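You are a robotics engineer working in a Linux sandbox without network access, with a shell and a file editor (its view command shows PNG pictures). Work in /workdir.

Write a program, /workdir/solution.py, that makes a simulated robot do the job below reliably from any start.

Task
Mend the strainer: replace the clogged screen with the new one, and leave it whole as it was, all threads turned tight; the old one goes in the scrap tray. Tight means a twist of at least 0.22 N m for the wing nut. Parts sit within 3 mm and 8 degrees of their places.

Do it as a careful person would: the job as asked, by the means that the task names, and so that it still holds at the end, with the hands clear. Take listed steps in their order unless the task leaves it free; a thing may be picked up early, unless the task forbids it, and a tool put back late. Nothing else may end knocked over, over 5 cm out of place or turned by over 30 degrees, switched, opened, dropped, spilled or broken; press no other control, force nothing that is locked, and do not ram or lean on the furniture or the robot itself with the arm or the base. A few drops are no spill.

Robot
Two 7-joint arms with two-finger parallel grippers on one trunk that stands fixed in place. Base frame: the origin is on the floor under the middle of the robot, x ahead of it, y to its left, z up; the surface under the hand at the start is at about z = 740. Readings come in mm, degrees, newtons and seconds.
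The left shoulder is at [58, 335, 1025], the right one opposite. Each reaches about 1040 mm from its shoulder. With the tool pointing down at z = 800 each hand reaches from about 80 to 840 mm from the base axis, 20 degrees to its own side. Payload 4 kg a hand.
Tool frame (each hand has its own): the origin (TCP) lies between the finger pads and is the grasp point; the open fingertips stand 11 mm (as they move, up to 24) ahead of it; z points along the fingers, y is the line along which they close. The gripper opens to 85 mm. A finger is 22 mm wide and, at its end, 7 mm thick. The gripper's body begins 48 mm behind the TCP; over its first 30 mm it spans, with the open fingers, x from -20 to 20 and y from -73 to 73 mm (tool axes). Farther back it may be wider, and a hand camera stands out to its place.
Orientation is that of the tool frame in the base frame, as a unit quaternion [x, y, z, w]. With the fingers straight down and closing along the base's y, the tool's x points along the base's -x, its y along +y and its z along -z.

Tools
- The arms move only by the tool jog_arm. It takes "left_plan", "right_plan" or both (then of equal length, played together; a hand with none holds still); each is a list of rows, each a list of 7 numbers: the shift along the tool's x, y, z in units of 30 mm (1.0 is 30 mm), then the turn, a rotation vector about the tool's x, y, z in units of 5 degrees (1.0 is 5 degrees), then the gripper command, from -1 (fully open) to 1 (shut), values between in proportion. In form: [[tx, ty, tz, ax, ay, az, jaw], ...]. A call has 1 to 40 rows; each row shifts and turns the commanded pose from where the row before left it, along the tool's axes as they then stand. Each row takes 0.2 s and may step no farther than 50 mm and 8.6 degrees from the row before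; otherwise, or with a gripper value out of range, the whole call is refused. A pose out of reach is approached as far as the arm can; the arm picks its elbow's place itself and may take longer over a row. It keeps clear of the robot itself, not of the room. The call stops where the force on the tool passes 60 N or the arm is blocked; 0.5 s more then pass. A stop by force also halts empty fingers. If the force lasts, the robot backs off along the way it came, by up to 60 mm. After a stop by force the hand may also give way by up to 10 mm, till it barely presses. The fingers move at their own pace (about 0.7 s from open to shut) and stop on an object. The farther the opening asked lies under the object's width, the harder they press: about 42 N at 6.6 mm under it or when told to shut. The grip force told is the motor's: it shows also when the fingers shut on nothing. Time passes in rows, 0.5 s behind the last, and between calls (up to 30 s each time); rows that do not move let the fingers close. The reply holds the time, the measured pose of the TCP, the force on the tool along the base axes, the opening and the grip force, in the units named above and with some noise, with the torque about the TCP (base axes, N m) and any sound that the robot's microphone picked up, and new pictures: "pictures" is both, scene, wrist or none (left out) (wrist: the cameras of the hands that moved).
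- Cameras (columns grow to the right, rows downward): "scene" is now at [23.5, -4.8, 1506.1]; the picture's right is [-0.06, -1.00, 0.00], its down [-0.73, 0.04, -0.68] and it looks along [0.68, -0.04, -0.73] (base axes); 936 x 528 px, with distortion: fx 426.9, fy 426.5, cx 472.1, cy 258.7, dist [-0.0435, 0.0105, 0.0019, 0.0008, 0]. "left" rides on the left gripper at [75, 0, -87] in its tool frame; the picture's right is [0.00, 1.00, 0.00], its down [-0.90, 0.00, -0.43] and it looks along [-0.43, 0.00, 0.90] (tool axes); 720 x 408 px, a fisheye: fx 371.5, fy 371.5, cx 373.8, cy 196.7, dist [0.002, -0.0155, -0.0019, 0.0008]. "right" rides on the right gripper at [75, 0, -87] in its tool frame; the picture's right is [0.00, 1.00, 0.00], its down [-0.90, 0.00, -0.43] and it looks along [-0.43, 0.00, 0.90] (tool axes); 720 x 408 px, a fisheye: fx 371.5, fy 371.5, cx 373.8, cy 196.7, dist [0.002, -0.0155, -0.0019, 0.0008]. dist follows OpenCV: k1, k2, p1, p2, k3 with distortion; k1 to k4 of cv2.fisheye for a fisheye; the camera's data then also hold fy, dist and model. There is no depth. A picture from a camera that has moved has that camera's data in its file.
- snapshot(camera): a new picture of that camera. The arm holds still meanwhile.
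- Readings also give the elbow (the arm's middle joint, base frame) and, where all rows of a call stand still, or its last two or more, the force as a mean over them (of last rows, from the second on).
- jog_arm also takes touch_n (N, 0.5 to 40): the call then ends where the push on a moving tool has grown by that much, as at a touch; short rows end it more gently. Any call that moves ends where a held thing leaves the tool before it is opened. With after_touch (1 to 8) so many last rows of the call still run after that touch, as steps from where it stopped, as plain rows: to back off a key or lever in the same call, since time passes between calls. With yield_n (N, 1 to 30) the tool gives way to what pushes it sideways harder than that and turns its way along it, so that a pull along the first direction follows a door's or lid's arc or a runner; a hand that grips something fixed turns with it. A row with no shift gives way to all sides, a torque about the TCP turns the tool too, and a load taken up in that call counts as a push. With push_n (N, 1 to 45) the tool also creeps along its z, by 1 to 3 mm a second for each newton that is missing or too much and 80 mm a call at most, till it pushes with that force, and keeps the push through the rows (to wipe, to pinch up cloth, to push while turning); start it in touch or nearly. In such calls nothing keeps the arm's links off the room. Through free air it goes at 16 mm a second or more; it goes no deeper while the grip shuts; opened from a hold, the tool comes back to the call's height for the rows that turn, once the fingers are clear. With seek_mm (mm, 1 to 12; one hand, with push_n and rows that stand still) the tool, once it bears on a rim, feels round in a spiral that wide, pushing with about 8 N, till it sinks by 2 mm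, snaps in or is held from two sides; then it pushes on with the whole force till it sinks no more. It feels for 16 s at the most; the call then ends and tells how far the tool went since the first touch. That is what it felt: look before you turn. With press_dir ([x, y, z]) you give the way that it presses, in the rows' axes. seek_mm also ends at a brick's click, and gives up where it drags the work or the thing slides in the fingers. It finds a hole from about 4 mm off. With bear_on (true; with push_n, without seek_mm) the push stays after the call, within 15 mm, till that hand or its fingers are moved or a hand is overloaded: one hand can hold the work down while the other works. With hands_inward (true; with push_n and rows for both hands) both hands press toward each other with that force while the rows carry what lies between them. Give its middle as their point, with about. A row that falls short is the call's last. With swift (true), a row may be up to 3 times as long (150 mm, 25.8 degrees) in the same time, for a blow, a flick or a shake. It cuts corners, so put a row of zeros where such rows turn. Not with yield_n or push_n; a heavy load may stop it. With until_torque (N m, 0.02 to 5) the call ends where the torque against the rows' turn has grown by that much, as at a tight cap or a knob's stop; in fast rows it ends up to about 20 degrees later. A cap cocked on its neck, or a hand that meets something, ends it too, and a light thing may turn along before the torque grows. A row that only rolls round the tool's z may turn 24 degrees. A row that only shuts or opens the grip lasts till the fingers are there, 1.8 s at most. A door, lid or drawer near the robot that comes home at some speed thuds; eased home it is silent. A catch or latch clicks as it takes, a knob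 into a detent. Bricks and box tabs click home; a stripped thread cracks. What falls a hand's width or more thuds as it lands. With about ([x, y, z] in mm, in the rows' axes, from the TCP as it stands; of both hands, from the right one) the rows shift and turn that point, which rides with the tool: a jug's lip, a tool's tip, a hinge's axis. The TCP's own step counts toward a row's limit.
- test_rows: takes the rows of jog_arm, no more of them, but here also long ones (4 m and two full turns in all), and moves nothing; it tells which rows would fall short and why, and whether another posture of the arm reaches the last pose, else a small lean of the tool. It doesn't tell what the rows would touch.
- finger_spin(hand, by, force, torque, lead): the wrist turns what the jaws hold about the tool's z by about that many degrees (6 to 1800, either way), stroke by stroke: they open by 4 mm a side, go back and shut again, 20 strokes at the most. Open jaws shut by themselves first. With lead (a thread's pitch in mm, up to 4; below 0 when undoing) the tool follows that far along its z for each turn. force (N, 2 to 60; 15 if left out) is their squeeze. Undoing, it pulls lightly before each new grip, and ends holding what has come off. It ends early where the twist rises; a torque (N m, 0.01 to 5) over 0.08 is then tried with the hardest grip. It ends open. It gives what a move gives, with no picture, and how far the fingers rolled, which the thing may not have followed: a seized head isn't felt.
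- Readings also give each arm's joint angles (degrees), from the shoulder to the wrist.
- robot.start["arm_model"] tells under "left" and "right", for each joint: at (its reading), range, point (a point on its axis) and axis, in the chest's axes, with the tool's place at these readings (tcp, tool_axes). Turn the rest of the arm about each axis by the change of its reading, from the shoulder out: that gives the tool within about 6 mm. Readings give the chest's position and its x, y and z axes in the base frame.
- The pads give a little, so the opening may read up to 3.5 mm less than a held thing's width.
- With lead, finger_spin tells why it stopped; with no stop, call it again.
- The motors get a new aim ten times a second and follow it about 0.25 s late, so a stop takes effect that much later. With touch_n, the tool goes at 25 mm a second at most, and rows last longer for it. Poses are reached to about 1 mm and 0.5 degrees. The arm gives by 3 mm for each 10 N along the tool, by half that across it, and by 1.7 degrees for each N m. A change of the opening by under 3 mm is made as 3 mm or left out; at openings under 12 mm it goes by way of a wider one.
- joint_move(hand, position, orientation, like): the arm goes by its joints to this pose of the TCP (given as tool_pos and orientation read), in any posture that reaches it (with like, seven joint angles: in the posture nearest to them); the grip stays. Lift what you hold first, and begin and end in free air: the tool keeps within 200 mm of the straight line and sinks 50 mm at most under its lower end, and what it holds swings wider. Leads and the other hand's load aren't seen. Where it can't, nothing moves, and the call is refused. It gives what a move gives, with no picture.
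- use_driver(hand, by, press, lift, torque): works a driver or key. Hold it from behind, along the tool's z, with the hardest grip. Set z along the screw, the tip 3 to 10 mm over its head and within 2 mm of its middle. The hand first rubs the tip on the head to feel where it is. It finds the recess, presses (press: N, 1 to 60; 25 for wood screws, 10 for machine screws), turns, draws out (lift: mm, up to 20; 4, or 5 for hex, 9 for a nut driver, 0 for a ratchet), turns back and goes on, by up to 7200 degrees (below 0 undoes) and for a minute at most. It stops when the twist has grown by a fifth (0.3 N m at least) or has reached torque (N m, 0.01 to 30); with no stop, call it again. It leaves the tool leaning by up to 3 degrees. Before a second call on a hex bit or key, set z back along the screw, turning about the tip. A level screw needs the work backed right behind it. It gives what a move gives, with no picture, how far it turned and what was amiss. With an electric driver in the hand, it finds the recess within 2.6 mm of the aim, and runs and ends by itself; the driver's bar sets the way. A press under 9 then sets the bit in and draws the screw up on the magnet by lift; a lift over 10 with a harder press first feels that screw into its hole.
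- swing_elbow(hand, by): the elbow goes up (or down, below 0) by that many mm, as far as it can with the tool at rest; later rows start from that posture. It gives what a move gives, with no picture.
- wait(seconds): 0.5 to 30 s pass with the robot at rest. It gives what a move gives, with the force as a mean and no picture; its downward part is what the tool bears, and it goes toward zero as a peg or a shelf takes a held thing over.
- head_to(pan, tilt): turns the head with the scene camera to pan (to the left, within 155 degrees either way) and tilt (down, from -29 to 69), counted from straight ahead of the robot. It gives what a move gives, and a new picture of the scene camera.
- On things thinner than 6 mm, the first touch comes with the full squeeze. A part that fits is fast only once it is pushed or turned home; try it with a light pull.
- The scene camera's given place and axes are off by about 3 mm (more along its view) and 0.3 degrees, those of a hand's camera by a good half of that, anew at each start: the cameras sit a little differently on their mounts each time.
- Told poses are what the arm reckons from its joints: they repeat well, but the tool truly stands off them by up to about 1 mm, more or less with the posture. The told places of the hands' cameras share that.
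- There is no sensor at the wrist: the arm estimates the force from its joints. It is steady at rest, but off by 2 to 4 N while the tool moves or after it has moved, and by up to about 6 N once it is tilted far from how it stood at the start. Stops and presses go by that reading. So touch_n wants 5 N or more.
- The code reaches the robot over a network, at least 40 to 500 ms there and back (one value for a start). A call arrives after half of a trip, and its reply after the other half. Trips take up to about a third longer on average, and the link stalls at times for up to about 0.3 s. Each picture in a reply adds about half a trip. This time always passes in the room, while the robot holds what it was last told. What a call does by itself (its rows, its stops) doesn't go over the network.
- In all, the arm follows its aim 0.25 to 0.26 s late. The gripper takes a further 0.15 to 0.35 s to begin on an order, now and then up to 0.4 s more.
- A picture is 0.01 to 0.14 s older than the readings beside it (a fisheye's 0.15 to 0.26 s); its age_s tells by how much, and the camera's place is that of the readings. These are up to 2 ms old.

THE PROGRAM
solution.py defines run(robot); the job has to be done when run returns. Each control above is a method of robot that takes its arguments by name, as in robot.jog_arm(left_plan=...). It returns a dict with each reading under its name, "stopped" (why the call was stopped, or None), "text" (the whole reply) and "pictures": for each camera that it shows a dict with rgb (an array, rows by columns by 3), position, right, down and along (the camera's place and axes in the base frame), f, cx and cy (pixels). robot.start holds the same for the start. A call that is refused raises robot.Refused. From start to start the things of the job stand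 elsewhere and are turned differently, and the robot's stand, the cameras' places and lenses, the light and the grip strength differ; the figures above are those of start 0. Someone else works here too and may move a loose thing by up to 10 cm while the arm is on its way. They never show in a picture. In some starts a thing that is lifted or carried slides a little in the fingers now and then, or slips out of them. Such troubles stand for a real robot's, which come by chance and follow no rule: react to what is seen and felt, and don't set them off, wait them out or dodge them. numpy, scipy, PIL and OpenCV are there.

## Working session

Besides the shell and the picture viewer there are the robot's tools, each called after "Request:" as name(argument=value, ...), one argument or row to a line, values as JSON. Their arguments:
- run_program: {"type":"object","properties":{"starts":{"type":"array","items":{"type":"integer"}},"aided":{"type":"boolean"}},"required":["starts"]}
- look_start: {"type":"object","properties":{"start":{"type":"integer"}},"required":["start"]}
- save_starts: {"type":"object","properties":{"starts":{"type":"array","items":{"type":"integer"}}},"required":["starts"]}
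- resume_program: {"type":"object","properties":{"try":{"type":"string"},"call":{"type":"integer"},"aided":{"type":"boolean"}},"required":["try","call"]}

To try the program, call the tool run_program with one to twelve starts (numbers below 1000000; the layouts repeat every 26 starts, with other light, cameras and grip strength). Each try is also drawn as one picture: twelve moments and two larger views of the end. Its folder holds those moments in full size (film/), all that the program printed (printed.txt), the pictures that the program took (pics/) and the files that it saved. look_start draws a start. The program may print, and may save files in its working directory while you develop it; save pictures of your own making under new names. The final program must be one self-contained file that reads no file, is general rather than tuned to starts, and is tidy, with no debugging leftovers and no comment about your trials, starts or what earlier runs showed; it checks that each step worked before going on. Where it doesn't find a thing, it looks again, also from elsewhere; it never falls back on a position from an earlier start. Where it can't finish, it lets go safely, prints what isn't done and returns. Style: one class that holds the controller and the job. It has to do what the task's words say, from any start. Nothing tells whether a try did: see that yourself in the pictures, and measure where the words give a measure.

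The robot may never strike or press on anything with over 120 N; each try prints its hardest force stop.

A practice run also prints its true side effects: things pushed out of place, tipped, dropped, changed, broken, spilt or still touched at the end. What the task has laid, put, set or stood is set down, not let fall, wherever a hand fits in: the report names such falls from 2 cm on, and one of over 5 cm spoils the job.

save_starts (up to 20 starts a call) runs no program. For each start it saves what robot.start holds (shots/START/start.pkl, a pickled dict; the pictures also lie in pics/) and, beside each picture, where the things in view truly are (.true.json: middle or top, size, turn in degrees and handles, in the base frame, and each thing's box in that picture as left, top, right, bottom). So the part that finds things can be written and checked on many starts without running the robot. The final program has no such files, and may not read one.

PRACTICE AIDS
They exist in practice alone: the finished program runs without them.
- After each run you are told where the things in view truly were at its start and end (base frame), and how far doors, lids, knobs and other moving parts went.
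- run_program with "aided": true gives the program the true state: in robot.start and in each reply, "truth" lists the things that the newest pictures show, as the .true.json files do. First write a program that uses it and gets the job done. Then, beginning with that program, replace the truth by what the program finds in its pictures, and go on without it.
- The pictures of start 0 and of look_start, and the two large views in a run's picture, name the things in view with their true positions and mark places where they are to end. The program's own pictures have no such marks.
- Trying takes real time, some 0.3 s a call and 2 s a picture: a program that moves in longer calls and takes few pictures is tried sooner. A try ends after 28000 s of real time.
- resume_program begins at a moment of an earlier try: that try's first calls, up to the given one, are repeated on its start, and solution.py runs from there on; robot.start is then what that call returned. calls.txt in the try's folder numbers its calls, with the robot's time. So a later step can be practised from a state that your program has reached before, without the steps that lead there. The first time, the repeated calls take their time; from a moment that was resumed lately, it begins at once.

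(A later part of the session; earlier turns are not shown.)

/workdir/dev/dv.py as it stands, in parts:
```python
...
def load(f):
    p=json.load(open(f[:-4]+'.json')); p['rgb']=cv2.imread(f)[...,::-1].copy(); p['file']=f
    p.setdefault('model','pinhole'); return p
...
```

```bash
cd /workdir; sed -n '185,222p;318,445p' runs/017_start18/log.txt | sed 's/ J=\[[^]]*\]//; s/  */ /g' | cut -c1-190
```

```text
 #175 313.3 settle<unscrew l2 [679. 1. 935.7 104.8 -1.8 -2.1] d=[ 0.1 -0.2 -0.2 -0.1] F=[1.1, -0.4, -0.7] Tz=0.11 w=53.6 g=0.1 
 #176 318.3 unscrew<g l11 [678.6 2.3 936.4 285.4 1.7 1.7] d=[-0.3 1.1 0.5 0.4] F=[1.0, 0.6, 1.7] Tz=0.14 w=18.4 g=21.8 
 #177 319.4 unscrew<g l2 [678.8 1.9 938. 285. 1.7 1.9] d=[-0.1 0.7 -1.9 -0. ] F=[0.0, 0.1, -3.5] Tz=0.06 w=18.4 g=22.2 
 #178 324.6 unscrew<g l12 [679. 1.1 935.3 105.1 -1.6 -1.8] d=[ 0.1 -0.1 -0.6 0.1] F=[1.0, -0.6, -0.7] Tz=0.06 w=53.6 g=0.1 
FIT sight<unscrew pic26 nut 0.64 foot=[679.6 0.6 910. ] d=[-0.2 -0.2 0. ] hd=89.9 tilt=[0. 0.] T=[680.0, 2.0, 922.0] z[910.0, 934.0] yaw 89.0 tilt 0
 #180 326.1 settle<unscrew l2 [679.2 1.4 937. 104.8 -2.3 -2.2] d=[ 0.4 0.4 0.6 -0.1] F=[0.7, -3.1, -1.6] Tz=0.0 w=53.6 g=0.1 
 #181 327.2 settle<unscrew l2 [678.2 1.2 935.7 105.2 -1.7 -1.7] d=[-0.6 0.2 -0.7 0.3] F=[1.0, -1.5, -0.7] Tz=0.15 w=53.6 g=0.0 
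 #182 328.3 settle<unscrew l2 [679. 1. 937.1 104.8 -1.9 -2.3] d=[ 0.2 -0. 0.7 -0.1] F=[1.8, -1.4, -1.1] Tz=0.03 w=53.6 g=0.2 
 #183 333.0 unscrew<g l11 [678.7 2. 937.6 285. 1.7 2.3] d=[-0.1 1. 1.2 0. ] F=[0.3, 1.0, 2.0] Tz=0.1 w=18.4 g=22.3 
 #184 334.1 unscrew<g l2 [678.7 1.5 939.3 284.8 1.7 2.3] d=[-0.1 0.5 -1.1 -0.2] F=[0.9, 0.1, -1.9] Tz=0.12 w=18.4 g=21.4 
 #185 339.2 unscrew<g l12 [678.9 1. 937.3 104.8 -2. -2.3] d=[ 0.1 -0. 0.9 -0.2] F=[0.4, -2.6, -1.8] Tz=0.14 w=53.6 g=0.0 
FIT sight<unscrew pic27 nut 0.65 foot=[679.8 0.3 910. ] d=[ 0.2 -0.3 0. ] hd=90.4 tilt=[0. 0.] T=[680.0, 2.0, 922.0] z[910.0, 934.0] yaw -90.0 tilt 0
 #187 340.7 settle<unscrew l2 [678.6 1. 935.5 105.4 -1.8 -1.8] d=[-0.4 0.2 -0.9 -0. ] F=[1.3, -1.0, 0.0] Tz=0.06 w=53.6 g=0.0 
 #188 341.8 settle<unscrew l2 [680. 0. 937.2 105.4 -2. -2.3] d=[ 1. -0.8 0.8 -0. ] F=[1.1, -2.4, -0.7] Tz=0.07 w=53.6 g=0.1 
 #189 342.9 settle<unscrew l2 [678.8 1.3 935.7 105.4 -1.8 -1.8] d=[-0.2 0.5 -0.7 -0. ] F=[3.0, -1.9, -1.4] Tz=-0.03 w=53.6 g=0.0 
 #190 347.6 unscrew<g l10 [678.7 2. 936.9 285.2 1.8 2.1] d=[-0.3 1.2 0.5 0.2] F=[-0.1, 2.0, 1.5] Tz=-0.01 w=18.4 g=21.5 
 #191 348.7 unscrew<g l2 [678.7 1.7 939.1 285.2 1.6 2.1] d=[-0.3 0.9 -1.3 0.2] F=[0.8, 1.4, -1.0] Tz=0.06 w=18.4 g=21.4 
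 #192 350.3 lift<unscrew l4 [678.4 1.2 955.6 285. 1.7 2.2] d=[-0.6 0.4 -0.8 0. ] F=[1.6, -2.1, -1.6] Tz=0.04 w=18.4 g=22.2 
== 350.3 free_spot left nut
 -> [530. 99.3 740. ]
== 350.3 put
 #193 357.1 travel<put l30 [531.1 97.6 886.3 104.7 1.7 2.3] d=[ 0. -0. 0.3 -0.3] F=[1.2, -1.1, -0.6] Tz=-0.02 w=18.4 g=21.6 
 #194 358.1 settle<travel l2 [530.7 97.1 886.7 105.2 1.9 2. ] d=[-0.4 -0.5 0.7 0.2] F=[0.6, -2.1, -0.2] Tz=-0.02 w=18.4 g=21.8 
 #195 359.2 settle<travel l2 [531. 98.2 885.5 105.2 1.9 2. ] d=[-0.1 0.6 -0.5 0.2] F=[1.0, -0.8, -2.1] Tz=0.02 w=18.4 g=21.7 
 #196 360.3 settle<travel l2 [531. 97.1 885.5 104.7 1.9 2. ] d=[-0.1 -0.5 -0.5 -0.3] F=[0.4, -0.5, -0.6] Tz=-0.05 w=18.4 g=21.4 
FIT measure_held<put pic28 nut 0.50 foot=[529.5 101.3 855.5] d=[-0.5 2.5 -3.1] hd=-91.3 tilt=[ 0.9 -4. ] T=[531.0, 98.0, 872.0] z[858.0, 885.0] yaw -91.0 tilt 4
 #198 362.2 settle<put l2 [531.6 97.5 886.6 104.5 -1.9 2.3] d=[ 0.5 0.3 0.6 -0.1] F=[0.8, -0.7, -0.7] Tz=0.1 w=18.4 g=22.0 
 #199 363.3 settle<put l2 [530.8 96.9 885.9 104.5 -2.5 1.9] d=[-0.3 -0.3 -0.1 -0.1] F=[0.3, -0.7, -1.8] Tz=0.05 w=18.4 g=21.6 
 #200 364.4 settle<put l2 [531.1 97.6 885.7 105. -2.4 2.4] d=[ 0. 0.4 -0.3 0.4] F=[0.0, -1.8, -2.3] Tz=0.0 w=18.4 g=21.7 
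 #201 369.8 settle<<genexpr> l23 [531.1 97.5 777.5 104.5 -1.9 1.9] d=[ 0. 0.3 -0.8 -0.1] F=[2.0, -1.3, -0.2] Tz=-0.02 w=18.4 g=21.8 
 #202 370.9 settle<<genexpr> l2 [531.5 97.6 778.9 104.5 -2.3 2.4] d=[ 0.4 0.4 0.6 -0.1] F=[1.2, -1.5, -0.6] Tz=0.09 w=18.4 g=21.4 
 #203 372.0 settle<<genexpr> l2 [530.8 96.6 778.5 104.5 -2.4 1.9] d=[-0.3 -0.6 0.2 -0.1] F=[1.6, -1.7, -1.0] Tz=0.02 w=18.4 g=21.8 
 #204 374.3 lower<put l8 [531.1 96.9 766.1 104.6 -2.4 2. ] d=[ 0. -0.3 1.8 0. ] F=[1.6, 0.5, -0.6] Tz=0.01 w=18.4 g=21.6 
 #205 375.8 put<g l1 [531.1 96.9 766.1 104.6 -2.4 2. ] d=[0. 0. 0. 0.] F=[1.7, 0.5, -0.8] Tz=0.01 w=53.6 g=0.1 
 #206 377.3 put<g l4 [531.2 97.1 796.2 104.5 -2.4 1.9] d=[ 0.1 0.2 0.1 -0.1] F=[0.6, -2.1, -0.8] Tz=-0.02 w=53.6 g=0.1 
FIT sight<put pic29 nut 0.64 foot=[530.4 95.7 740. ] d=[ 0.3 -3.2 0. ] hd=-90.1 tilt=[0. 0.] T=[531.0, 97.0, 752.0] z[740.0, 764.0] yaw -91.0 tilt 0
== 377.3 unscrew right nut
 #208 381.8 travel<park l17 [ 299.1 430.1 1080.5 104.8 -0.2 0.3] d=[-0.9 0.1 0.5 0.2] F=[0.2, -0.5, -1.1] Tz=0.08 w=53.6 g=0.1 
 #304 570.6 unscrew<g r2 [ 679.8 -122.3 938.6 -74.7 -0.3 -0.2] d=[ 0.1 0.2 -1.3 0.3] F=[0.1, 2.5, 0.3] Tz=-0.04 w=18.4 g=21.4 
 #305 575.5 unscrew<g r12 [ 679.9 -122.8 935.5 -254.8 0. 0.3] d=[ 0.2 -0.3 -0.4 0.2] F=[-0.2, -1.3, 2.6] Tz=0.15 w=54.1 g=0.0 
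FIT sight<unscrew pic43 nut 0.64 foot=[ 680. -123.1 910. ] d=[ 0.3 -0.5 0. ] hd=89.9 tilt=[0. 0.] T=[680.0, -123.0, 922.0] z[910.0, 934.0] yaw 89.0 tilt 0
 #307 577.0 settle<unscrew r2 [ 679.6 -122.7 937.2 -255.2 0. -0.3] d=[-0.4 0.4 0.8 -0.1] F=[-1.6, -1.1, 2.5] Tz=0.21 w=54.1 g=0.1 
 #308 578.1 settle<unscrew r2 [ 679.9 -123.5 936. -255.2 0. -0.3] d=[-0.1 -0.4 -0.4 -0.1] F=[-1.6, -1.5, 2.6] Tz=0.32 w=54.1 g=0.0 
 #309 579.2 settle<unscrew r2 [ 680.2 -122.5 937. -254.8 -0.2 0.1] d=[0.2 0.6 0.6 0.3] F=[-0.4, -0.9, 1.1] Tz=0.07 w=54.1 g=0.0 
 #310 584.0 unscrew<g r11 [ 680.2 -121.8 937.1 -74.5 -0.2 -0.5] d=[0.2 1.3 0.7 0.5] F=[-2.7, 2.3, 4.4] Tz=0.2 w=18.4 g=21.3 
 #311 585.1 unscrew<g r2 [ 679.8 -121.8 938.7 -74.5 -0.2 -0.5] d=[-0.2 1.3 -1.7 0.5] F=[-0.2, 2.4, 1.1] Tz=0.07 w=18.4 g=21.2 
 #312 589.9 unscrew<g r12 [ 680.6 -123.2 936.2 -255. 0. 0.2] d=[ 0.6 -0.1 -0.2 -0. ] F=[-1.2, -1.9, 1.4] Tz=0.13 w=53.6 g=0.0 
FIT sight<unscrew pic44 nut 0.66 foot=[ 680.3 -123.1 910. ] d=[ 0.4 -0. 0. ] hd=90.5 tilt=[0. 0.] T=[680.0, -123.0, 922.0] z[910.0, 934.0] yaw -90.0 tilt 0
 #314 591.3 settle<unscrew r2 [ 680.7 -122.3 936.3 -254.4 -0.1 0.1] d=[ 0.4 0.8 -0.1 0.1] F=[-1.0, -1.4, 1.9] Tz=0.12 w=53.6 g=0.0 
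 #315 592.5 settle<unscrew r2 [ 680.4 -123.3 937.4 -254.4 -0.1 0.1] d=[ 0.1 -0.2 1. 0.1] F=[-0.1, -1.4, 1.0] Tz=0.0 w=53.6 g=0.0 
 #316 593.6 settle<unscrew r2 [ 679.6 -123.4 936.5 -254.4 -0.1 0.1] d=[-0.7 -0.3 0.1 0.1] F=[0.0, -1.1, 1.6] Tz=0.15 w=53.6 g=0.0 
 #317 597.9 unscrew<g r10 [ 679.5 -121.4 936.5 -74.5 -0.1 -0.1] d=[-0.8 1.7 0.1 0.5] F=[0.3, 3.2, 1.8] Tz=0.06 w=18.4 g=22.0 
 #318 599.0 unscrew<g r2 [ 679.6 -121.7 939.2 -74.5 -0. -0.2] d=[-0.7 1.4 -1.2 0.5] F=[0.9, 3.1, -1.4] Tz=0.16 w=18.4 g=21.9 
 #319 600.6 lift<unscrew r4 [ 680. -123.1 955.6 -74.9 0.2 -0.3] d=[-0.3 0. -0.8 0.1] F=[-0.2, 1.4, 0.5] Tz=0.04 w=18.4 g=21.5 
== 600.6 free_spot right nut
 -> [ 530. -130.7 740. ]
== 600.6 put
 #320 607.3 travel<put r30 [ 530.9 -132.2 885.7 -254.8 0.2 -0.4] d=[ 0. 0.2 -0.3 0.2] F=[0.8, 0.2, 0.8] Tz=-0.01 w=18.4 g=22.2 
 #321 608.5 settle<travel r2 [ 531.2 -132. 885.8 -255.3 -0.2 0.3] d=[ 0.3 0.4 -0.2 -0.3] F=[-0.7, 0.0, 0.9] Tz=0.12 w=18.4 g=21.7 
 #322 609.7 settle<travel r2 [ 530.5 -132.6 886.2 -254.9 0.2 -0.4] d=[-0.4 -0.2 0.2 0.1] F=[-1.4, -0.1, 1.6] Tz=0.07 w=18.4 g=21.7 
 #323 610.8 settle<travel r2 [ 530.7 -132.3 886.1 -255.3 -0.2 0.3] d=[-0.2 0.1 0.1 -0.3] F=[-1.8, -1.0, 0.8] Tz=0.04 w=18.4 g=21.9 
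FIT measure_held<put pic45 nut 0.51 foot=[ 529.3 -129.3 856.2] d=[-0.4 1.3 -3.4] hd=-90.5 tilt=[ 0.6 -1. ] T=[531.0, -132.0, 872.0] z[860.0, 884.0] yaw -91.0 tilt 0
 #325 612.8 settle<put r2 [ 531.7 -133.4 886. -255.3 -0.8 -0.2] d=[ 0.7 -0.3 0. 0. ] F=[-1.1, -0.9, -0.1] Tz=0.14 w=18.4 g=21.9 
 #326 613.9 settle<put r2 [ 530.1 -132.9 886.1 -255.3 -1.7 -0. ] d=[-0.9 0.2 0.1 0. ] F=[0.2, -1.0, 0.1] Tz=-0.01 w=18.4 g=21.7 
 #327 615.0 settle<put r2 [ 531.3 -133. 885.9 -255.3 -1.2 -0.1] d=[ 0.3 0.1 -0.1 0. ] F=[0.5, -0.3, 0.1] Tz=-0.05 w=18.4 g=21.8 
 #328 620.3 settle<<genexpr> r23 [ 531.6 -133.5 778.1 -255.3 -1.2 -0.1] d=[ 0.6 -0.4 0.1 0. ] F=[-0.7, -1.3, 1.7] Tz=0.16 w=18.4 g=21.9 
 #329 621.4 settle<<genexpr> r2 [ 530.7 -133.4 778.3 -255.3 -1.2 -0.1] d=[-0.3 -0.3 0.3 0. ] F=[-0.3, -0.8, 1.8] Tz=0.07 w=18.4 g=21.7 
 #330 622.5 settle<<genexpr> r2 [ 530.6 -132.2 778.3 -255.3 -1.2 -0.1] d=[-0.4 0.9 0.3 0. ] F=[0.1, -1.3, 2.4] Tz=0.07 w=18.4 g=21.8 
 #331 624.8 lower<put r8 [ 531.3 -133. 766.1 -255.3 -1.2 -0.1] d=[0.3 0.1 2.1 0. ] F=[-0.9, -1.0, 5.7] Tz=0.05 w=18.4 g=21.7 
 #332 626.7 put<g r1 [ 531.3 -133. 766.1 -255.3 -1.2 -0.1] d=[0.3 0.1 2.1 0. ] F=[0.3, -0.4, 1.7] Tz=0.04 w=53.6 g=0.0 
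 #333 628.3 put<g r4 [ 531.4 -132.8 794.2 -255.3 -1.2 -0.1] d=[0.4 0.3 0.2 0. ] F=[-0.7, -1.2, 1.3] Tz=0.14 w=53.6 g=0.1 
FIT sight<put pic46 nut 0.67 foot=[ 531.3 -132.8 740. ] d=[ 1. -2.3 0. ] hd=-90.4 tilt=[0. 0.] T=[531.0, -132.0, 752.0] z[740.0, 764.0] yaw -91.0 tilt 0
== 628.3 move housing
== 628.3 free_spot housing
 -> [390. -20.7 740. ]
== 628.3 pick housing
== 628.3 choose_grip housing
 -> ['right', (-20, 0), np.float64(-89.96722627243366), np.float64(-89.96722627243366)]
 #335 630.0 pick<g r1 [ 531.3 -132.8 793.9 -255.3 -1.2 -0.1] d=[ 0.3 0.3 -0.1 0. ] F=[-0.8, -1.1, 1.2] Tz=0.14 w=85.1 g=0.0 
 #336 636.7 travel<pick r30 [ 679.7 -60. 1003.8 -89.8 -19.9 -0.1] d=[-0.2 0.7 -0.4 0.2] F=[-0.9, -1.1, 0.9] Tz=0.05 w=85.1 g=0.1 
 #337 637.8 settle<travel r2 [ 679.7 -60.1 1004.2 -89.8 -19.9 -0.1] d=[-0.2 0.6 0. 0.2] F=[-0.9, -1.2, 0.9] Tz=0.07 w=85.1 g=0.0 
 #338 638.9 settle<travel r2 [ 680.8 -61.1 1003.9 -90.2 -19.9 -0.1] d=[ 0.9 -0.4 -0.3 -0.3] F=[0.0, -0.5, 0.3] Tz=0.05 w=85.1 g=0.1 
 #339 640.0 settle<travel r2 [ 679.6 -60.7 1004.5 -90.2 -20.4 0.4] d=[-0.3 0. 0.3 -0.2] F=[0.4, -0.1, 1.2] Tz=0.03 w=85.1 g=0.0 
FIT sight<pick pic47 housing 0.63 foot=[679.3 -59.1 792. ] d=[-0.6 1.5 0. ] hd=90.2 tilt=[0. 0.] T=[680.0, -60.0, 847.0] z[792.0, 903.0] yaw -90.0 tilt 0
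 #341 641.7 settle<pick r2 [ 679.2 -59.3 1003.9 -89.8 -19.9 -0.1] d=[-0.1 -0.1 -0.3 0.1] F=[0.0, -0.6, 2.4] Tz=0.05 w=85.1 g=0.0 
 #342 647.2 settle<pick r24 [679. -59.5 890.1 -89.8 -19.9 -0.1] d=[-0.3 -0.3 -0.1 0.1] F=[0.3, -0.8, 2.0] Tz=0.17 w=85.1 g=0.0 
 #343 648.3 settle<pick r2 [679.4 -59.7 890.7 -89.8 -19.9 0.5] d=[ 0.1 -0.5 0.5 0.1] F=[0.5, -1.6, 1.9] Tz=0.08 w=85.1 g=0.1 
 #344 649.4 settle<pick r2 [679.3 -58.9 890.4 -89.7 -20.4 -0.1] d=[0. 0.3 0.2 0.1] F=[-0.7, 0.3, 1.9] Tz=-0.01 w=85.1 g=0.1 
FIT sight<pick pic48 housing 0.44 foot=[679.8 -60. 792. ] d=[ 0.5 -0.8 0. ] hd=90.2 tilt=[0. 0.] T=[680.0, -60.0, 847.0] z[792.0, 903.0] yaw -90.0 tilt 0
 #346 650.8 settle<pick r2 [680.6 -59.8 890. -89.7 -19.9 -0.1] d=[ 0.8 0.2 -0.2 0.1] F=[-0.6, -0.8, 2.3] Tz=0.1 w=85.1 g=0.0 
 #347 651.9 settle<pick r2 [679.2 -60.7 889.9 -90.2 -19.9 -0.1] d=[-0.6 -0.7 -0.3 -0.4] F=[0.3, -0.8, 0.8] Tz=0.04 w=85.1 g=0.0 
 #348 653.0 settle<pick r2 [679.9 -59.1 889.8 -89.8 -19.9 -0.1] d=[ 0.1 0.9 -0.4 0.1] F=[-0.5, -1.8, 1.0] Tz=0.05 w=85.1 g=0.1 
 #349 655.2 pick<g r2 [680. -59.1 890.1 -89.8 -19.9 -0.1] d=[ 0.2 0.9 -0.1 0.1] F=[0.2, -1.7, 1.1] Tz=0.07 w=53.6 g=21.9 
 #350 659.7 lift<pick r19 [680.1 -58.8 984. -89.8 -19.9 -0.1] d=[ 0.3 1.2 -0.2 0.1] F=[-0.5, -0.5, -3.9] Tz=0.0 w=53.6 g=22.1 
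== 659.7 put
 #351 663.9 travel<put r17 [388.3 -21.1 959.8 -89.6 -19.9 0.2] d=[-1.7 -1.1 -2.2 0.4] F=[-1.7, -0.7, -3.4] Tz=-0.08 w=53.6 g=22.0 
 #352 665.0 settle<travel r2 [391. -19.4 961.6 -90.2 -20.4 0.1] d=[ 1. 0.6 -0.4 -0.2] F=[-0.6, -1.7, -3.8] Tz=-0.02 w=53.6 g=22.3 
 #353 666.3 settle<travel r2 [390.1 -20.4 962.3 -90.1 -20. 0.2] d=[ 0.1 -0.4 0.3 -0.1] F=[-0.7, -1.6, -5.5] Tz=-0.04 w=53.6 g=21.8 
 #354 667.4 settle<travel r2 [389.9 -20.2 962. -90.2 -19.9 -0.3] d=[-0.1 -0.2 0. -0.3] F=[-2.4, -1.7, -3.9] Tz=-0.21 w=53.6 g=21.9 
FIT measure_held<put pic49 housing 0.43 foot=[389.5 -19.1 863.1] d=[ 0.2 1.8 -0.8] hd=89.6 tilt=[ 0.2 -1. ] T=[390.0, -21.0, 919.0] z[864.0, 975.0] yaw -91.0 tilt 0
 #356 670.4 settle<put r2 [389.8 -19.5 962.1 -89.4 -19. -0.3] d=[-0.3 0.6 0.1 0.4] F=[-1.1, -0.6, -4.1] Tz=0.03 w=53.6 g=22.3 
 #357 671.5 settle<put r2 [389.8 -20.8 962.6 -89.8 -18.9 0.2] d=[-0.3 -0.7 0.6 0. ] F=[-1.5, -1.4, -3.6] Tz=0.01 w=53.6 g=21.5 
 #358 672.6 settle<put r2 [390.8 -19.2 962.1 -89.9 -18.9 -0.3] d=[ 0.7 0.9 0.1 -0.1] F=[-0.6, -0.3, -4.7] Tz=0.01 w=53.6 g=22.4 
 #359 678.3 settle<<genexpr> r25 [390.3 -21. 847. -89.8 -19.3 0.1] d=[ 0.2 -0.9 0.1 -0. ] F=[1.0, -1.2, -4.0] Tz=0.12 w=53.6 g=22.4 
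 #360 679.4 settle<<genexpr> r2 [390.2 -19.7 846.6 -89.8 -18.9 0. ] d=[ 0.1 0.4 -0.3 0. ] F=[-1.4, 0.6, -4.7] Tz=-0.14 w=53.6 g=21.6 
 #361 680.5 settle<<genexpr> r2 [390.3 -20.3 847.2 -89.8 -18.8 -0.5] d=[ 0.2 -0.2 0.3 0. ] F=[0.6, -1.1, -4.9] Tz=0.01 w=53.6 g=21.9 
 #362 682.6 lower<put r8 [389.8 -20.5 838.5 -89.9 -18.7 -0.5] d=[-0.3 -0.4 5.6 -0.1] F=[0.0, 0.0, -1.0] Tz=0.02 w=53.6 g=21.7 
 #363 684.1 put<g r1 [389.9 -20.3 838.6 -89.8 -18.8 -0.5] d=[0.1 0.2 0.1 0.2] F=[-0.4, 0.4, 2.7] Tz=-0.04 w=85.1 g=0.1 
 #364 685.6 put<g r4 [389.4 -20.5 869. -89.9 -18.7 -0.5] d=[-0.4 0. 0.5 0. ] F=[-1.0, 0.0, 1.5] Tz=0.03 w=85.1 g=0.0 
FIT sight<put pic50 housing 0.57 foot=[388.9 -21.7 740. ] d=[-0.2 -0.2 0. ] hd=89.9 tilt=[0. 0.] T=[389.0, -22.0, 795.0] z[740.0, 850.0] yaw -90.0 tilt 0
== 685.6 move ring
== 685.6 free_spot ring
 -> [ 530. -260.7 740. ]
== 685.6 pick ring
== 685.6 choose_grip ring
 -> ['right', (0, 0), np.float64(-44.96722627243366), np.float64(-44.96722627243366)]
 #366 687.5 pick<g r1 [389.5 -20.5 869. -89.9 -18.7 -0.5] d=[-0.3 0. 0.5 0. ] F=[-1.0, 0.0, 1.5] Tz=0.02 w=56.3 g=0.2 
 #367 690.6 travel<pick r12 [680.2 -59.4 928. -44.6 -0.4 0.1] d=[0.3 1.3 0.3 0.4] F=[0.0, -1.6, 1.6] Tz=-0.03 w=56.3 g=0.0 
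 #368 691.8 settle<travel r2 [680.2 -60.7 927.9 -45.2 0.4 0.2] d=[ 0.3 -0. 0.2 -0.2] F=[0.2, -0.6, 1.3] Tz=0.06 w=56.3 g=0.1 
 #369 692.9 settle<travel r2 [679.6 -60.7 927. -45. -0. -0.3] d=[-0.3 -0. -0.7 -0.1] F=[-0.9, -0.5, 0.4] Tz=0.07 w=56.3 g=0.0 
 #370 694.0 settle<travel r2 [679.9 -60.8 928.5 -45. -0. -0.3] d=[-0. -0.1 0.8 -0.1] F=[-0.6, -0.1, 0.6] Tz=0.12 w=56.3 g=0.1 
FIT sight<pick pic51 ring 0.80 foot=[678.9 -59.7 867. ] d=[-1. 0.9 0. ] hd=90.0 tilt=[0. 0.] T=[680.0, -60.0, 871.0] z[867.0, 876.0] yaw -90.0 tilt 0
 #372 695.5 settle<pick r2 [679.7 -59.8 927.6 -44.7 -0. 0.6] d=[ 0.8 -0.1 -0.1 0.3] F=[0.6, 0.9, 1.4] Tz=0.06 w=56.3 g=0.1 
 #373 696.6 settle<pick r2 [678.4 -59.8 927. -45. -0. -0.3] d=[-0.5 -0.1 -0.7 -0.1] F=[0.0, -0.2, 0.7] Tz=0.05 w=56.3 g=0.0 
 #374 697.7 settle<pick r2 [678.5 -59.6 928.5 -45. -0. -0.3] d=[-0.4 0.1 0.8 -0.1] F=[-0.2, -0.2, 1.8] Tz=0.03 w=56.3 g=0.1 
 #375 700.2 settle<pick r9 [679.7 -59.8 891.4 -45.1 -0. 0.6] d=[ 0.8 -0.1 -0.3 -0.2] F=[-0.9, -0.7, 1.9] Tz=0.06 w=56.3 g=0.1 
 #376 701.3 settle<pick r2 [678.8 -60. 891.4 -45. 0. -0.1] d=[-0.1 -0.3 -0.3 -0.1] F=[-0.2, -1.8, 1.9] Tz=0.13 w=56.3 g=0.0 
 #377 702.4 settle<pick r2 [678.8 -60. 891.5 -44.6 0. -0.1] d=[-0.1 -0.3 -0.2 0.4] F=[0.4, -0.9, 1.8] Tz=0.12 w=56.3 g=0.0 
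FIT sight<pick pic52 ring 0.77 foot=[679. -59.7 867. ] d=[0.1 0. 0. ] hd=90.0 tilt=[0. 0.] T=[680.0, -60.0, 871.0] z[867.0, 876.0] yaw -90.0 tilt 0
 #379 703.9 settle<pick r2 [678.9 -58.9 891.5 -45. 0. -0.1] d=[-0.1 0.8 -0.2 -0.1] F=[0.9, -0.3, 2.0] Tz=0.17 w=56.3 g=0.0 
 #380 705.0 settle<pick r2 [679.4 -60.1 892.4 -45. 0. -0.1] d=[ 0.4 -0.4 0.7 -0.1] F=[0.0, -0.5, 1.3] Tz=0.06 w=56.3 g=0.1 
 #381 706.0 settle<pick r2 [679.5 -60.1 891.5 -45.2 -0.3 0.2] d=[ 0.5 -0.4 -0.2 -0.2] F=[-0.7, 0.8, 0.8] Tz=-0.05 w=56.3 g=0.0 
 #382 707.6 pick<g r2 [679.6 -60.1 891.6 -45.2 -0.3 0.2] d=[ 0.6 -0.4 -0.1 -0.2] F=[-0.8, 0.8, 0.8] Tz=-0.06 w=37.6 g=0.0 
 #383 709.1 lift<pick r4 [678.7 -59. 907.9 -45.2 -0.3 0.2] d=[-0.3 0.7 0.2 -0.2] F=[-1.7, -1.3, 0.3] Tz=0.16 w=37.6 g=0.5 
== 709.1 put
 #384 713.2 travel<put r17 [ 531.5 -262.2 886.1 -45. 0.3 -0. ] d=[ 1. -1.3 0.3 -0.1] F=[-0.1, -1.0, 1.7] Tz=-0.03 w=37.6 g=0.3 
 #385 714.3 settle<travel r2 [ 530.9 -260.8 886. -45. 0.3 -0. ] d=[ 0.4 0.1 0.2 -0.1] F=[1.8, -0.1, 1.3] Tz=0.03 w=37.6 g=0.5 
 #386 715.4 settle<travel r2 [ 530. -260.6 885.2 -44.7 -0.3 0. ] d=[-0.5 0.3 -0.6 0.3] F=[0.5, -0.3, 2.5] Tz=0.04 w=37.6 g=0.6 
 #387 716.5 settle<travel r2 [ 530.8 -260.8 886.1 -44.7 -0.3 0. ] d=[0.3 0.1 0.3 0.3] F=[-0.8, -0.9, 2.2] Tz=0.07 w=37.6 g=0.2 
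FIT measure_held<put pic53 ring 0.69 foot=[ 531.8 -262.2 857.9] d=[ 1.6 -1.7 -3.6] hd=90.5 tilt=[-1.8 2. ] T=[531.0, -261.0, 866.0] z[861.0, 870.0] yaw -90.0 tilt 0
 #389 718.1 settle<put r2 [ 529.8 -260.8 886.3 -45. -2.5 0.3] d=[-0.1 -0.6 0.5 -0.4] F=[-0.8, -1.6, 1.8] Tz=0.09 w=37.6 g=1.0 
 #390 719.2 settle<put r2 [ 529.7 -259.8 885.1 -44.6 -3.3 0.1] d=[-0.2 0.4 -0.7 0.1] F=[0.7, -0.9, 1.2] Tz=0.21 w=37.6 g=0.7 
 #391 720.3 settle<put r2 [ 530. -260.7 886.2 -44.6 -3.2 0.2] d=[ 0.1 -0.5 0.4 0.1] F=[0.7, -1.2, 0.5] Tz=0.19 w=37.6 g=0.5 
 #392 725.6 settle<<genexpr> r23 [ 530.5 -260.4 776. -44.6 -2.6 0.2] d=[ 0.6 -0.2 -0.3 0.1] F=[0.5, -0.2, 1.8] Tz=0.06 w=37.6 g=0.8 
 #393 726.7 settle<<genexpr> r2 [ 529.6 -260.1 776.2 -44.9 -3.1 0.2] d=[-0.3 0.1 -0.1 -0.3] F=[-0.6, -0.3, 2.3] Tz=0.0 w=37.6 g=0.7 
 #394 728.6 lower<put r6 [ 530. -259.7 767.2 -44.9 -3.1 0.2] d=[ 0.1 0.5 -0.6 -0.3] F=[1.0, -0.1, 1.0] Tz=0.2 w=37.6 g=0.7 
 #395 730.1 put<g r1 [ 530. -259.7 767.3 -44.9 -3.1 0.2] d=[ 0.1 0.5 -0.5 -0.3] F=[0.8, -0.3, 1.1] Tz=0.21 w=56.8 g=0.1 
 #396 731.6 put<g r4 [ 529.6 -260.3 797.6 -44.9 -3.1 0.2] d=[-0.3 -0.1 -0.2 -0.3] F=[-0.7, -1.6, 3.1] Tz=0.12 w=56.8 g=0.0 
FIT sight<put pic54 ring 0.80 foot=[ 528.8 -258.8 740. ] d=[-1.3 1.3 0. ] hd=90.3 tilt=[0. 0.] T=[530.0, -259.0, 744.0] z[740.0, 749.0] yaw -90.0 tilt 0
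== 731.6 move old screen
== 731.6 pick old screen
== 731.6 choose_grip old screen
 -> ['right', (-10, 0), np.float64(-104.96722627243366), np.float64(-104.59168)]
 #398 733.4 pick<g r1 [ 529.4 -260.2 797.3 -44.9 -3.1 0.2] d=[-0.5 0. -0.5 -0.3] F=[-0.9, -1.5, 3.0] Tz=0.12 w=60.8 g=0.1 
 #399 737.9 travel<pick r19 [ 679.3 -61.5 932. -104.7 -10. -0.1] d=[-0.2 0.6 0. 0.3] F=[0.5, -0.2, 1.9] Tz=-0.03 w=60.5 g=0.0 
 #400 739.0 settle<travel r2 [ 680. -62.8 932.2 -105.2 -10.1 0. ] d=[ 0.5 -0.7 0.2 -0.2] F=[-0.4, -0.5, 2.6] Tz=-0.07 w=60.8 g=0.0 
 #401 740.3 settle<travel r2 [ 679.2 -61.9 931.3 -105.2 -10. -0. ] d=[-0.3 0.2 -0.7 -0.2] F=[-0.4, -1.1, 3.0] Tz=-0.01 w=60.8 g=0.0 
 #402 741.4 settle<travel r2 [ 679.7 -62. 932.4 -104.8 -10.1 -0. ] d=[0.2 0.1 0.4 0.2] F=[1.5, -0.7, 2.1] Tz=0.1 w=60.5 g=0.1 
FIT sight<pick pic55 old screen 0.49 foot=[679.6 -59.2 792. ] d=[-0.3 1.4 0. ] hd=90.0 tilt=[0. 0.] T=[680.0, -60.0, 835.0] z[792.0, 879.0] yaw -90.0 tilt 0
 #404 742.9 settle<pick r2 [ 679.2 -60.8 931.9 -104.8 -10.1 -0. ] d=[-0. -0.1 -0.1 0.2] F=[0.1, -1.3, 2.3] Tz=0.0 w=60.8 g=0.0 
 #405 746.6 settle<pick r15 [ 679.3 -61.5 862.7 -105.1 -9.8 0.1] d=[ 0.1 -0.8 0.1 -0.1] F=[0.0, 0.3, 2.8] Tz=-0.03 w=60.5 g=0.1 
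 #406 747.7 settle<pick r2 [ 679.3 -60.6 862.6 -105. -9.7 0.2] d=[ 0.1 0.1 -0. -0. ] F=[0.0, -0.3, 2.0] Tz=-0.03 w=60.8 g=0.1 
FIT sight<pick pic56 old screen 0.38 foot=[680. -59.1 792. ] d=[0.4 0.1 0. ] hd=90.0 tilt=[0. 0.] T=[680.0, -60.0, 835.0] z[792.0, 879.0] yaw -90.0 tilt 0
!! pick the fingers did not get round the old screen
old screen: the fingers did not get round the old screen
== 747.7 let_go
```

```bash
cd /workdir; grep -E 'unscrew<g [lr](2|10|11) ' runs/017_start18/log.txt | awk '{z=$7; if ($4 ~ /^[lr]2$/) printf "%s %s rise? %s -> %s | ", $1,$4, p, $0; p=$0; if ($4 ~ /^[lr]2$/) print ""}' | sed 's/  */ /g' | python3 -c "
import sys,re
for l in sys.stdin:
    P=re.findall(r'[lr]\d+ \[([^\]]*)\]',l); F=re.findall(r'F=\[([^\]]*)\]',l)
    a,b=[[float(v) for v in p.split()] for p in P[-2:]]
    print(l[:5],a[2],round(b[2]-a[2],1),[f.split(',')[2] for f in F])
"; sed -n '395,400p' runs/017_start18/calls.txt | cut -c1-150; ls shots | head -3; python3 -c "
import pickle;s=pickle.load(open('/workdir/shots/0/start.pkl','rb'));print(s.keys());print(s['arm_model']['left'])"
```

```text
#95 l 928.7 0.1 [' -1.1', ' -9.0']
#101  929.5 0.0 [' 1.2', ' -5.2']
#108  930.7 0.0 [' 0.5', ' -3.0']
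#115  930.8 0.0 [' -0.4', ' -4.0']
#122  931.7 0.0 [' 0.0', ' -4.5']
#129  931.1 0.1 [' 0.5', ' -4.1']
#136  932.2 0.0 [' 0.8', ' -4.3']
#143  932.8 0.0 [' -1.5', ' -6.4']
#150  933.7 0.0 [' -1.2', ' -9.0']
#157  934.6 0.0 [' 1.6', ' -4.0']
#164  935.0 0.0 [' -1.2', ' -5.6']
#171  935.9 0.0 [' 0.7', ' -3.9']
#177  936.4 1.6 [' 1.7', ' -3.5']
#184  937.6 1.7 [' 2.0', ' -1.9']
#191  936.9 2.2 [' 1.5', ' -1.0']
#225  928.6 0.0 [' 2.1', ' -2.8']
#232  929.8 0.0 [' 2.6', ' -2.6']
#239  930.6 0.0 [' 2.8', ' -2.4']
#246  930.2 0.0 [' 3.4', ' -1.8']
#253  931.7 0.0 [' 3.0', ' -5.4']
#259  931.9 0.0 [' 3.2', ' -1.8']
#264  932.7 0.0 [' 3.2', ' -5.2']
#269  933.3 0.0 [' 2.8', ' -1.2']
#276  933.5 0.0 [' 2.0', ' -1.7']
#283  934.5 0.0 [' 3.9', ' -1.0']
#290  935.3 0.1 [' 1.1', ' -3.9']
#297  935.8 0.0 [' 1.7', ' -3.5']
#304  936.6 2.0 [' 1.5', ' 0.3']
#311  937.1 1.6 [' 4.4', ' 1.1']
#318  936.5 2.7 [' 1.8', ' -1.4']
395 730.1 s jog_arm
396 731.6 s jog_arm
397 731.8 s snapshot
398 733.4 s jog_arm
399 737.9 s jog_arm
400 739.0 s jog_arm
0
1
10
dict_keys(['stopped', 'text', 'time', 'left_tool_pos', 'left_orientation', 'left_wrist_force', 'left_wrist_torque', 'left_grip_width', 'left_gripper_force', 'left_joint angles', 'left_elbow', 'right_tool_pos', 'right_orientation', 'right_wrist_force', 'right_wrist_torque', 'right_grip_width', 'right_gripper_force', 'right_joint angles', 'right_elbow', 'chest position', 'chest axes', 'head pan, tilt', 'pictures', 'arm_model'])
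{'at': [-22.57, 12.77, -53.58, 76.35, 10.27, 95.82, 150.72], 'range': [[-175.0, 175.0], [-126.0, 126.0], [-175.0, 175.0], [2.0, 145.0], [-175.0, 175.0], [-117.0, 117.0], [-175.0, 175.0]], 'point': [[60.0, 330.0, -128.4], [57.9, 335.0, 0.0], [98.4, 358.7, 205.2], [138.2, 371.1, 411.5], [315.9, 264.4, 434.0], [407.8, 212.7, 444.9], [407.8, 212.4, 277.4]], 'axis': [[0.0, 0.0, -1.0], [-0.3838, 0.9234, 0.0], [0.2041, 0.0848, 0.9753], [0.4968, 0.8494, -0.1779], [0.8679, -0.4861, 0.1026], [0.4887, 0.8724, -0.0005], [0.0007, -0.001, -1.0]], 'slides': [False, False, False, False, False, False, False], 'tcp': [407.9, 212.3, 135.4], 'tool_axes': [[-1.0, -0.0004, -0.0007], [-0.0004, 1.0, -0.001], [0.0007, -0.001, -1.0]]}
```

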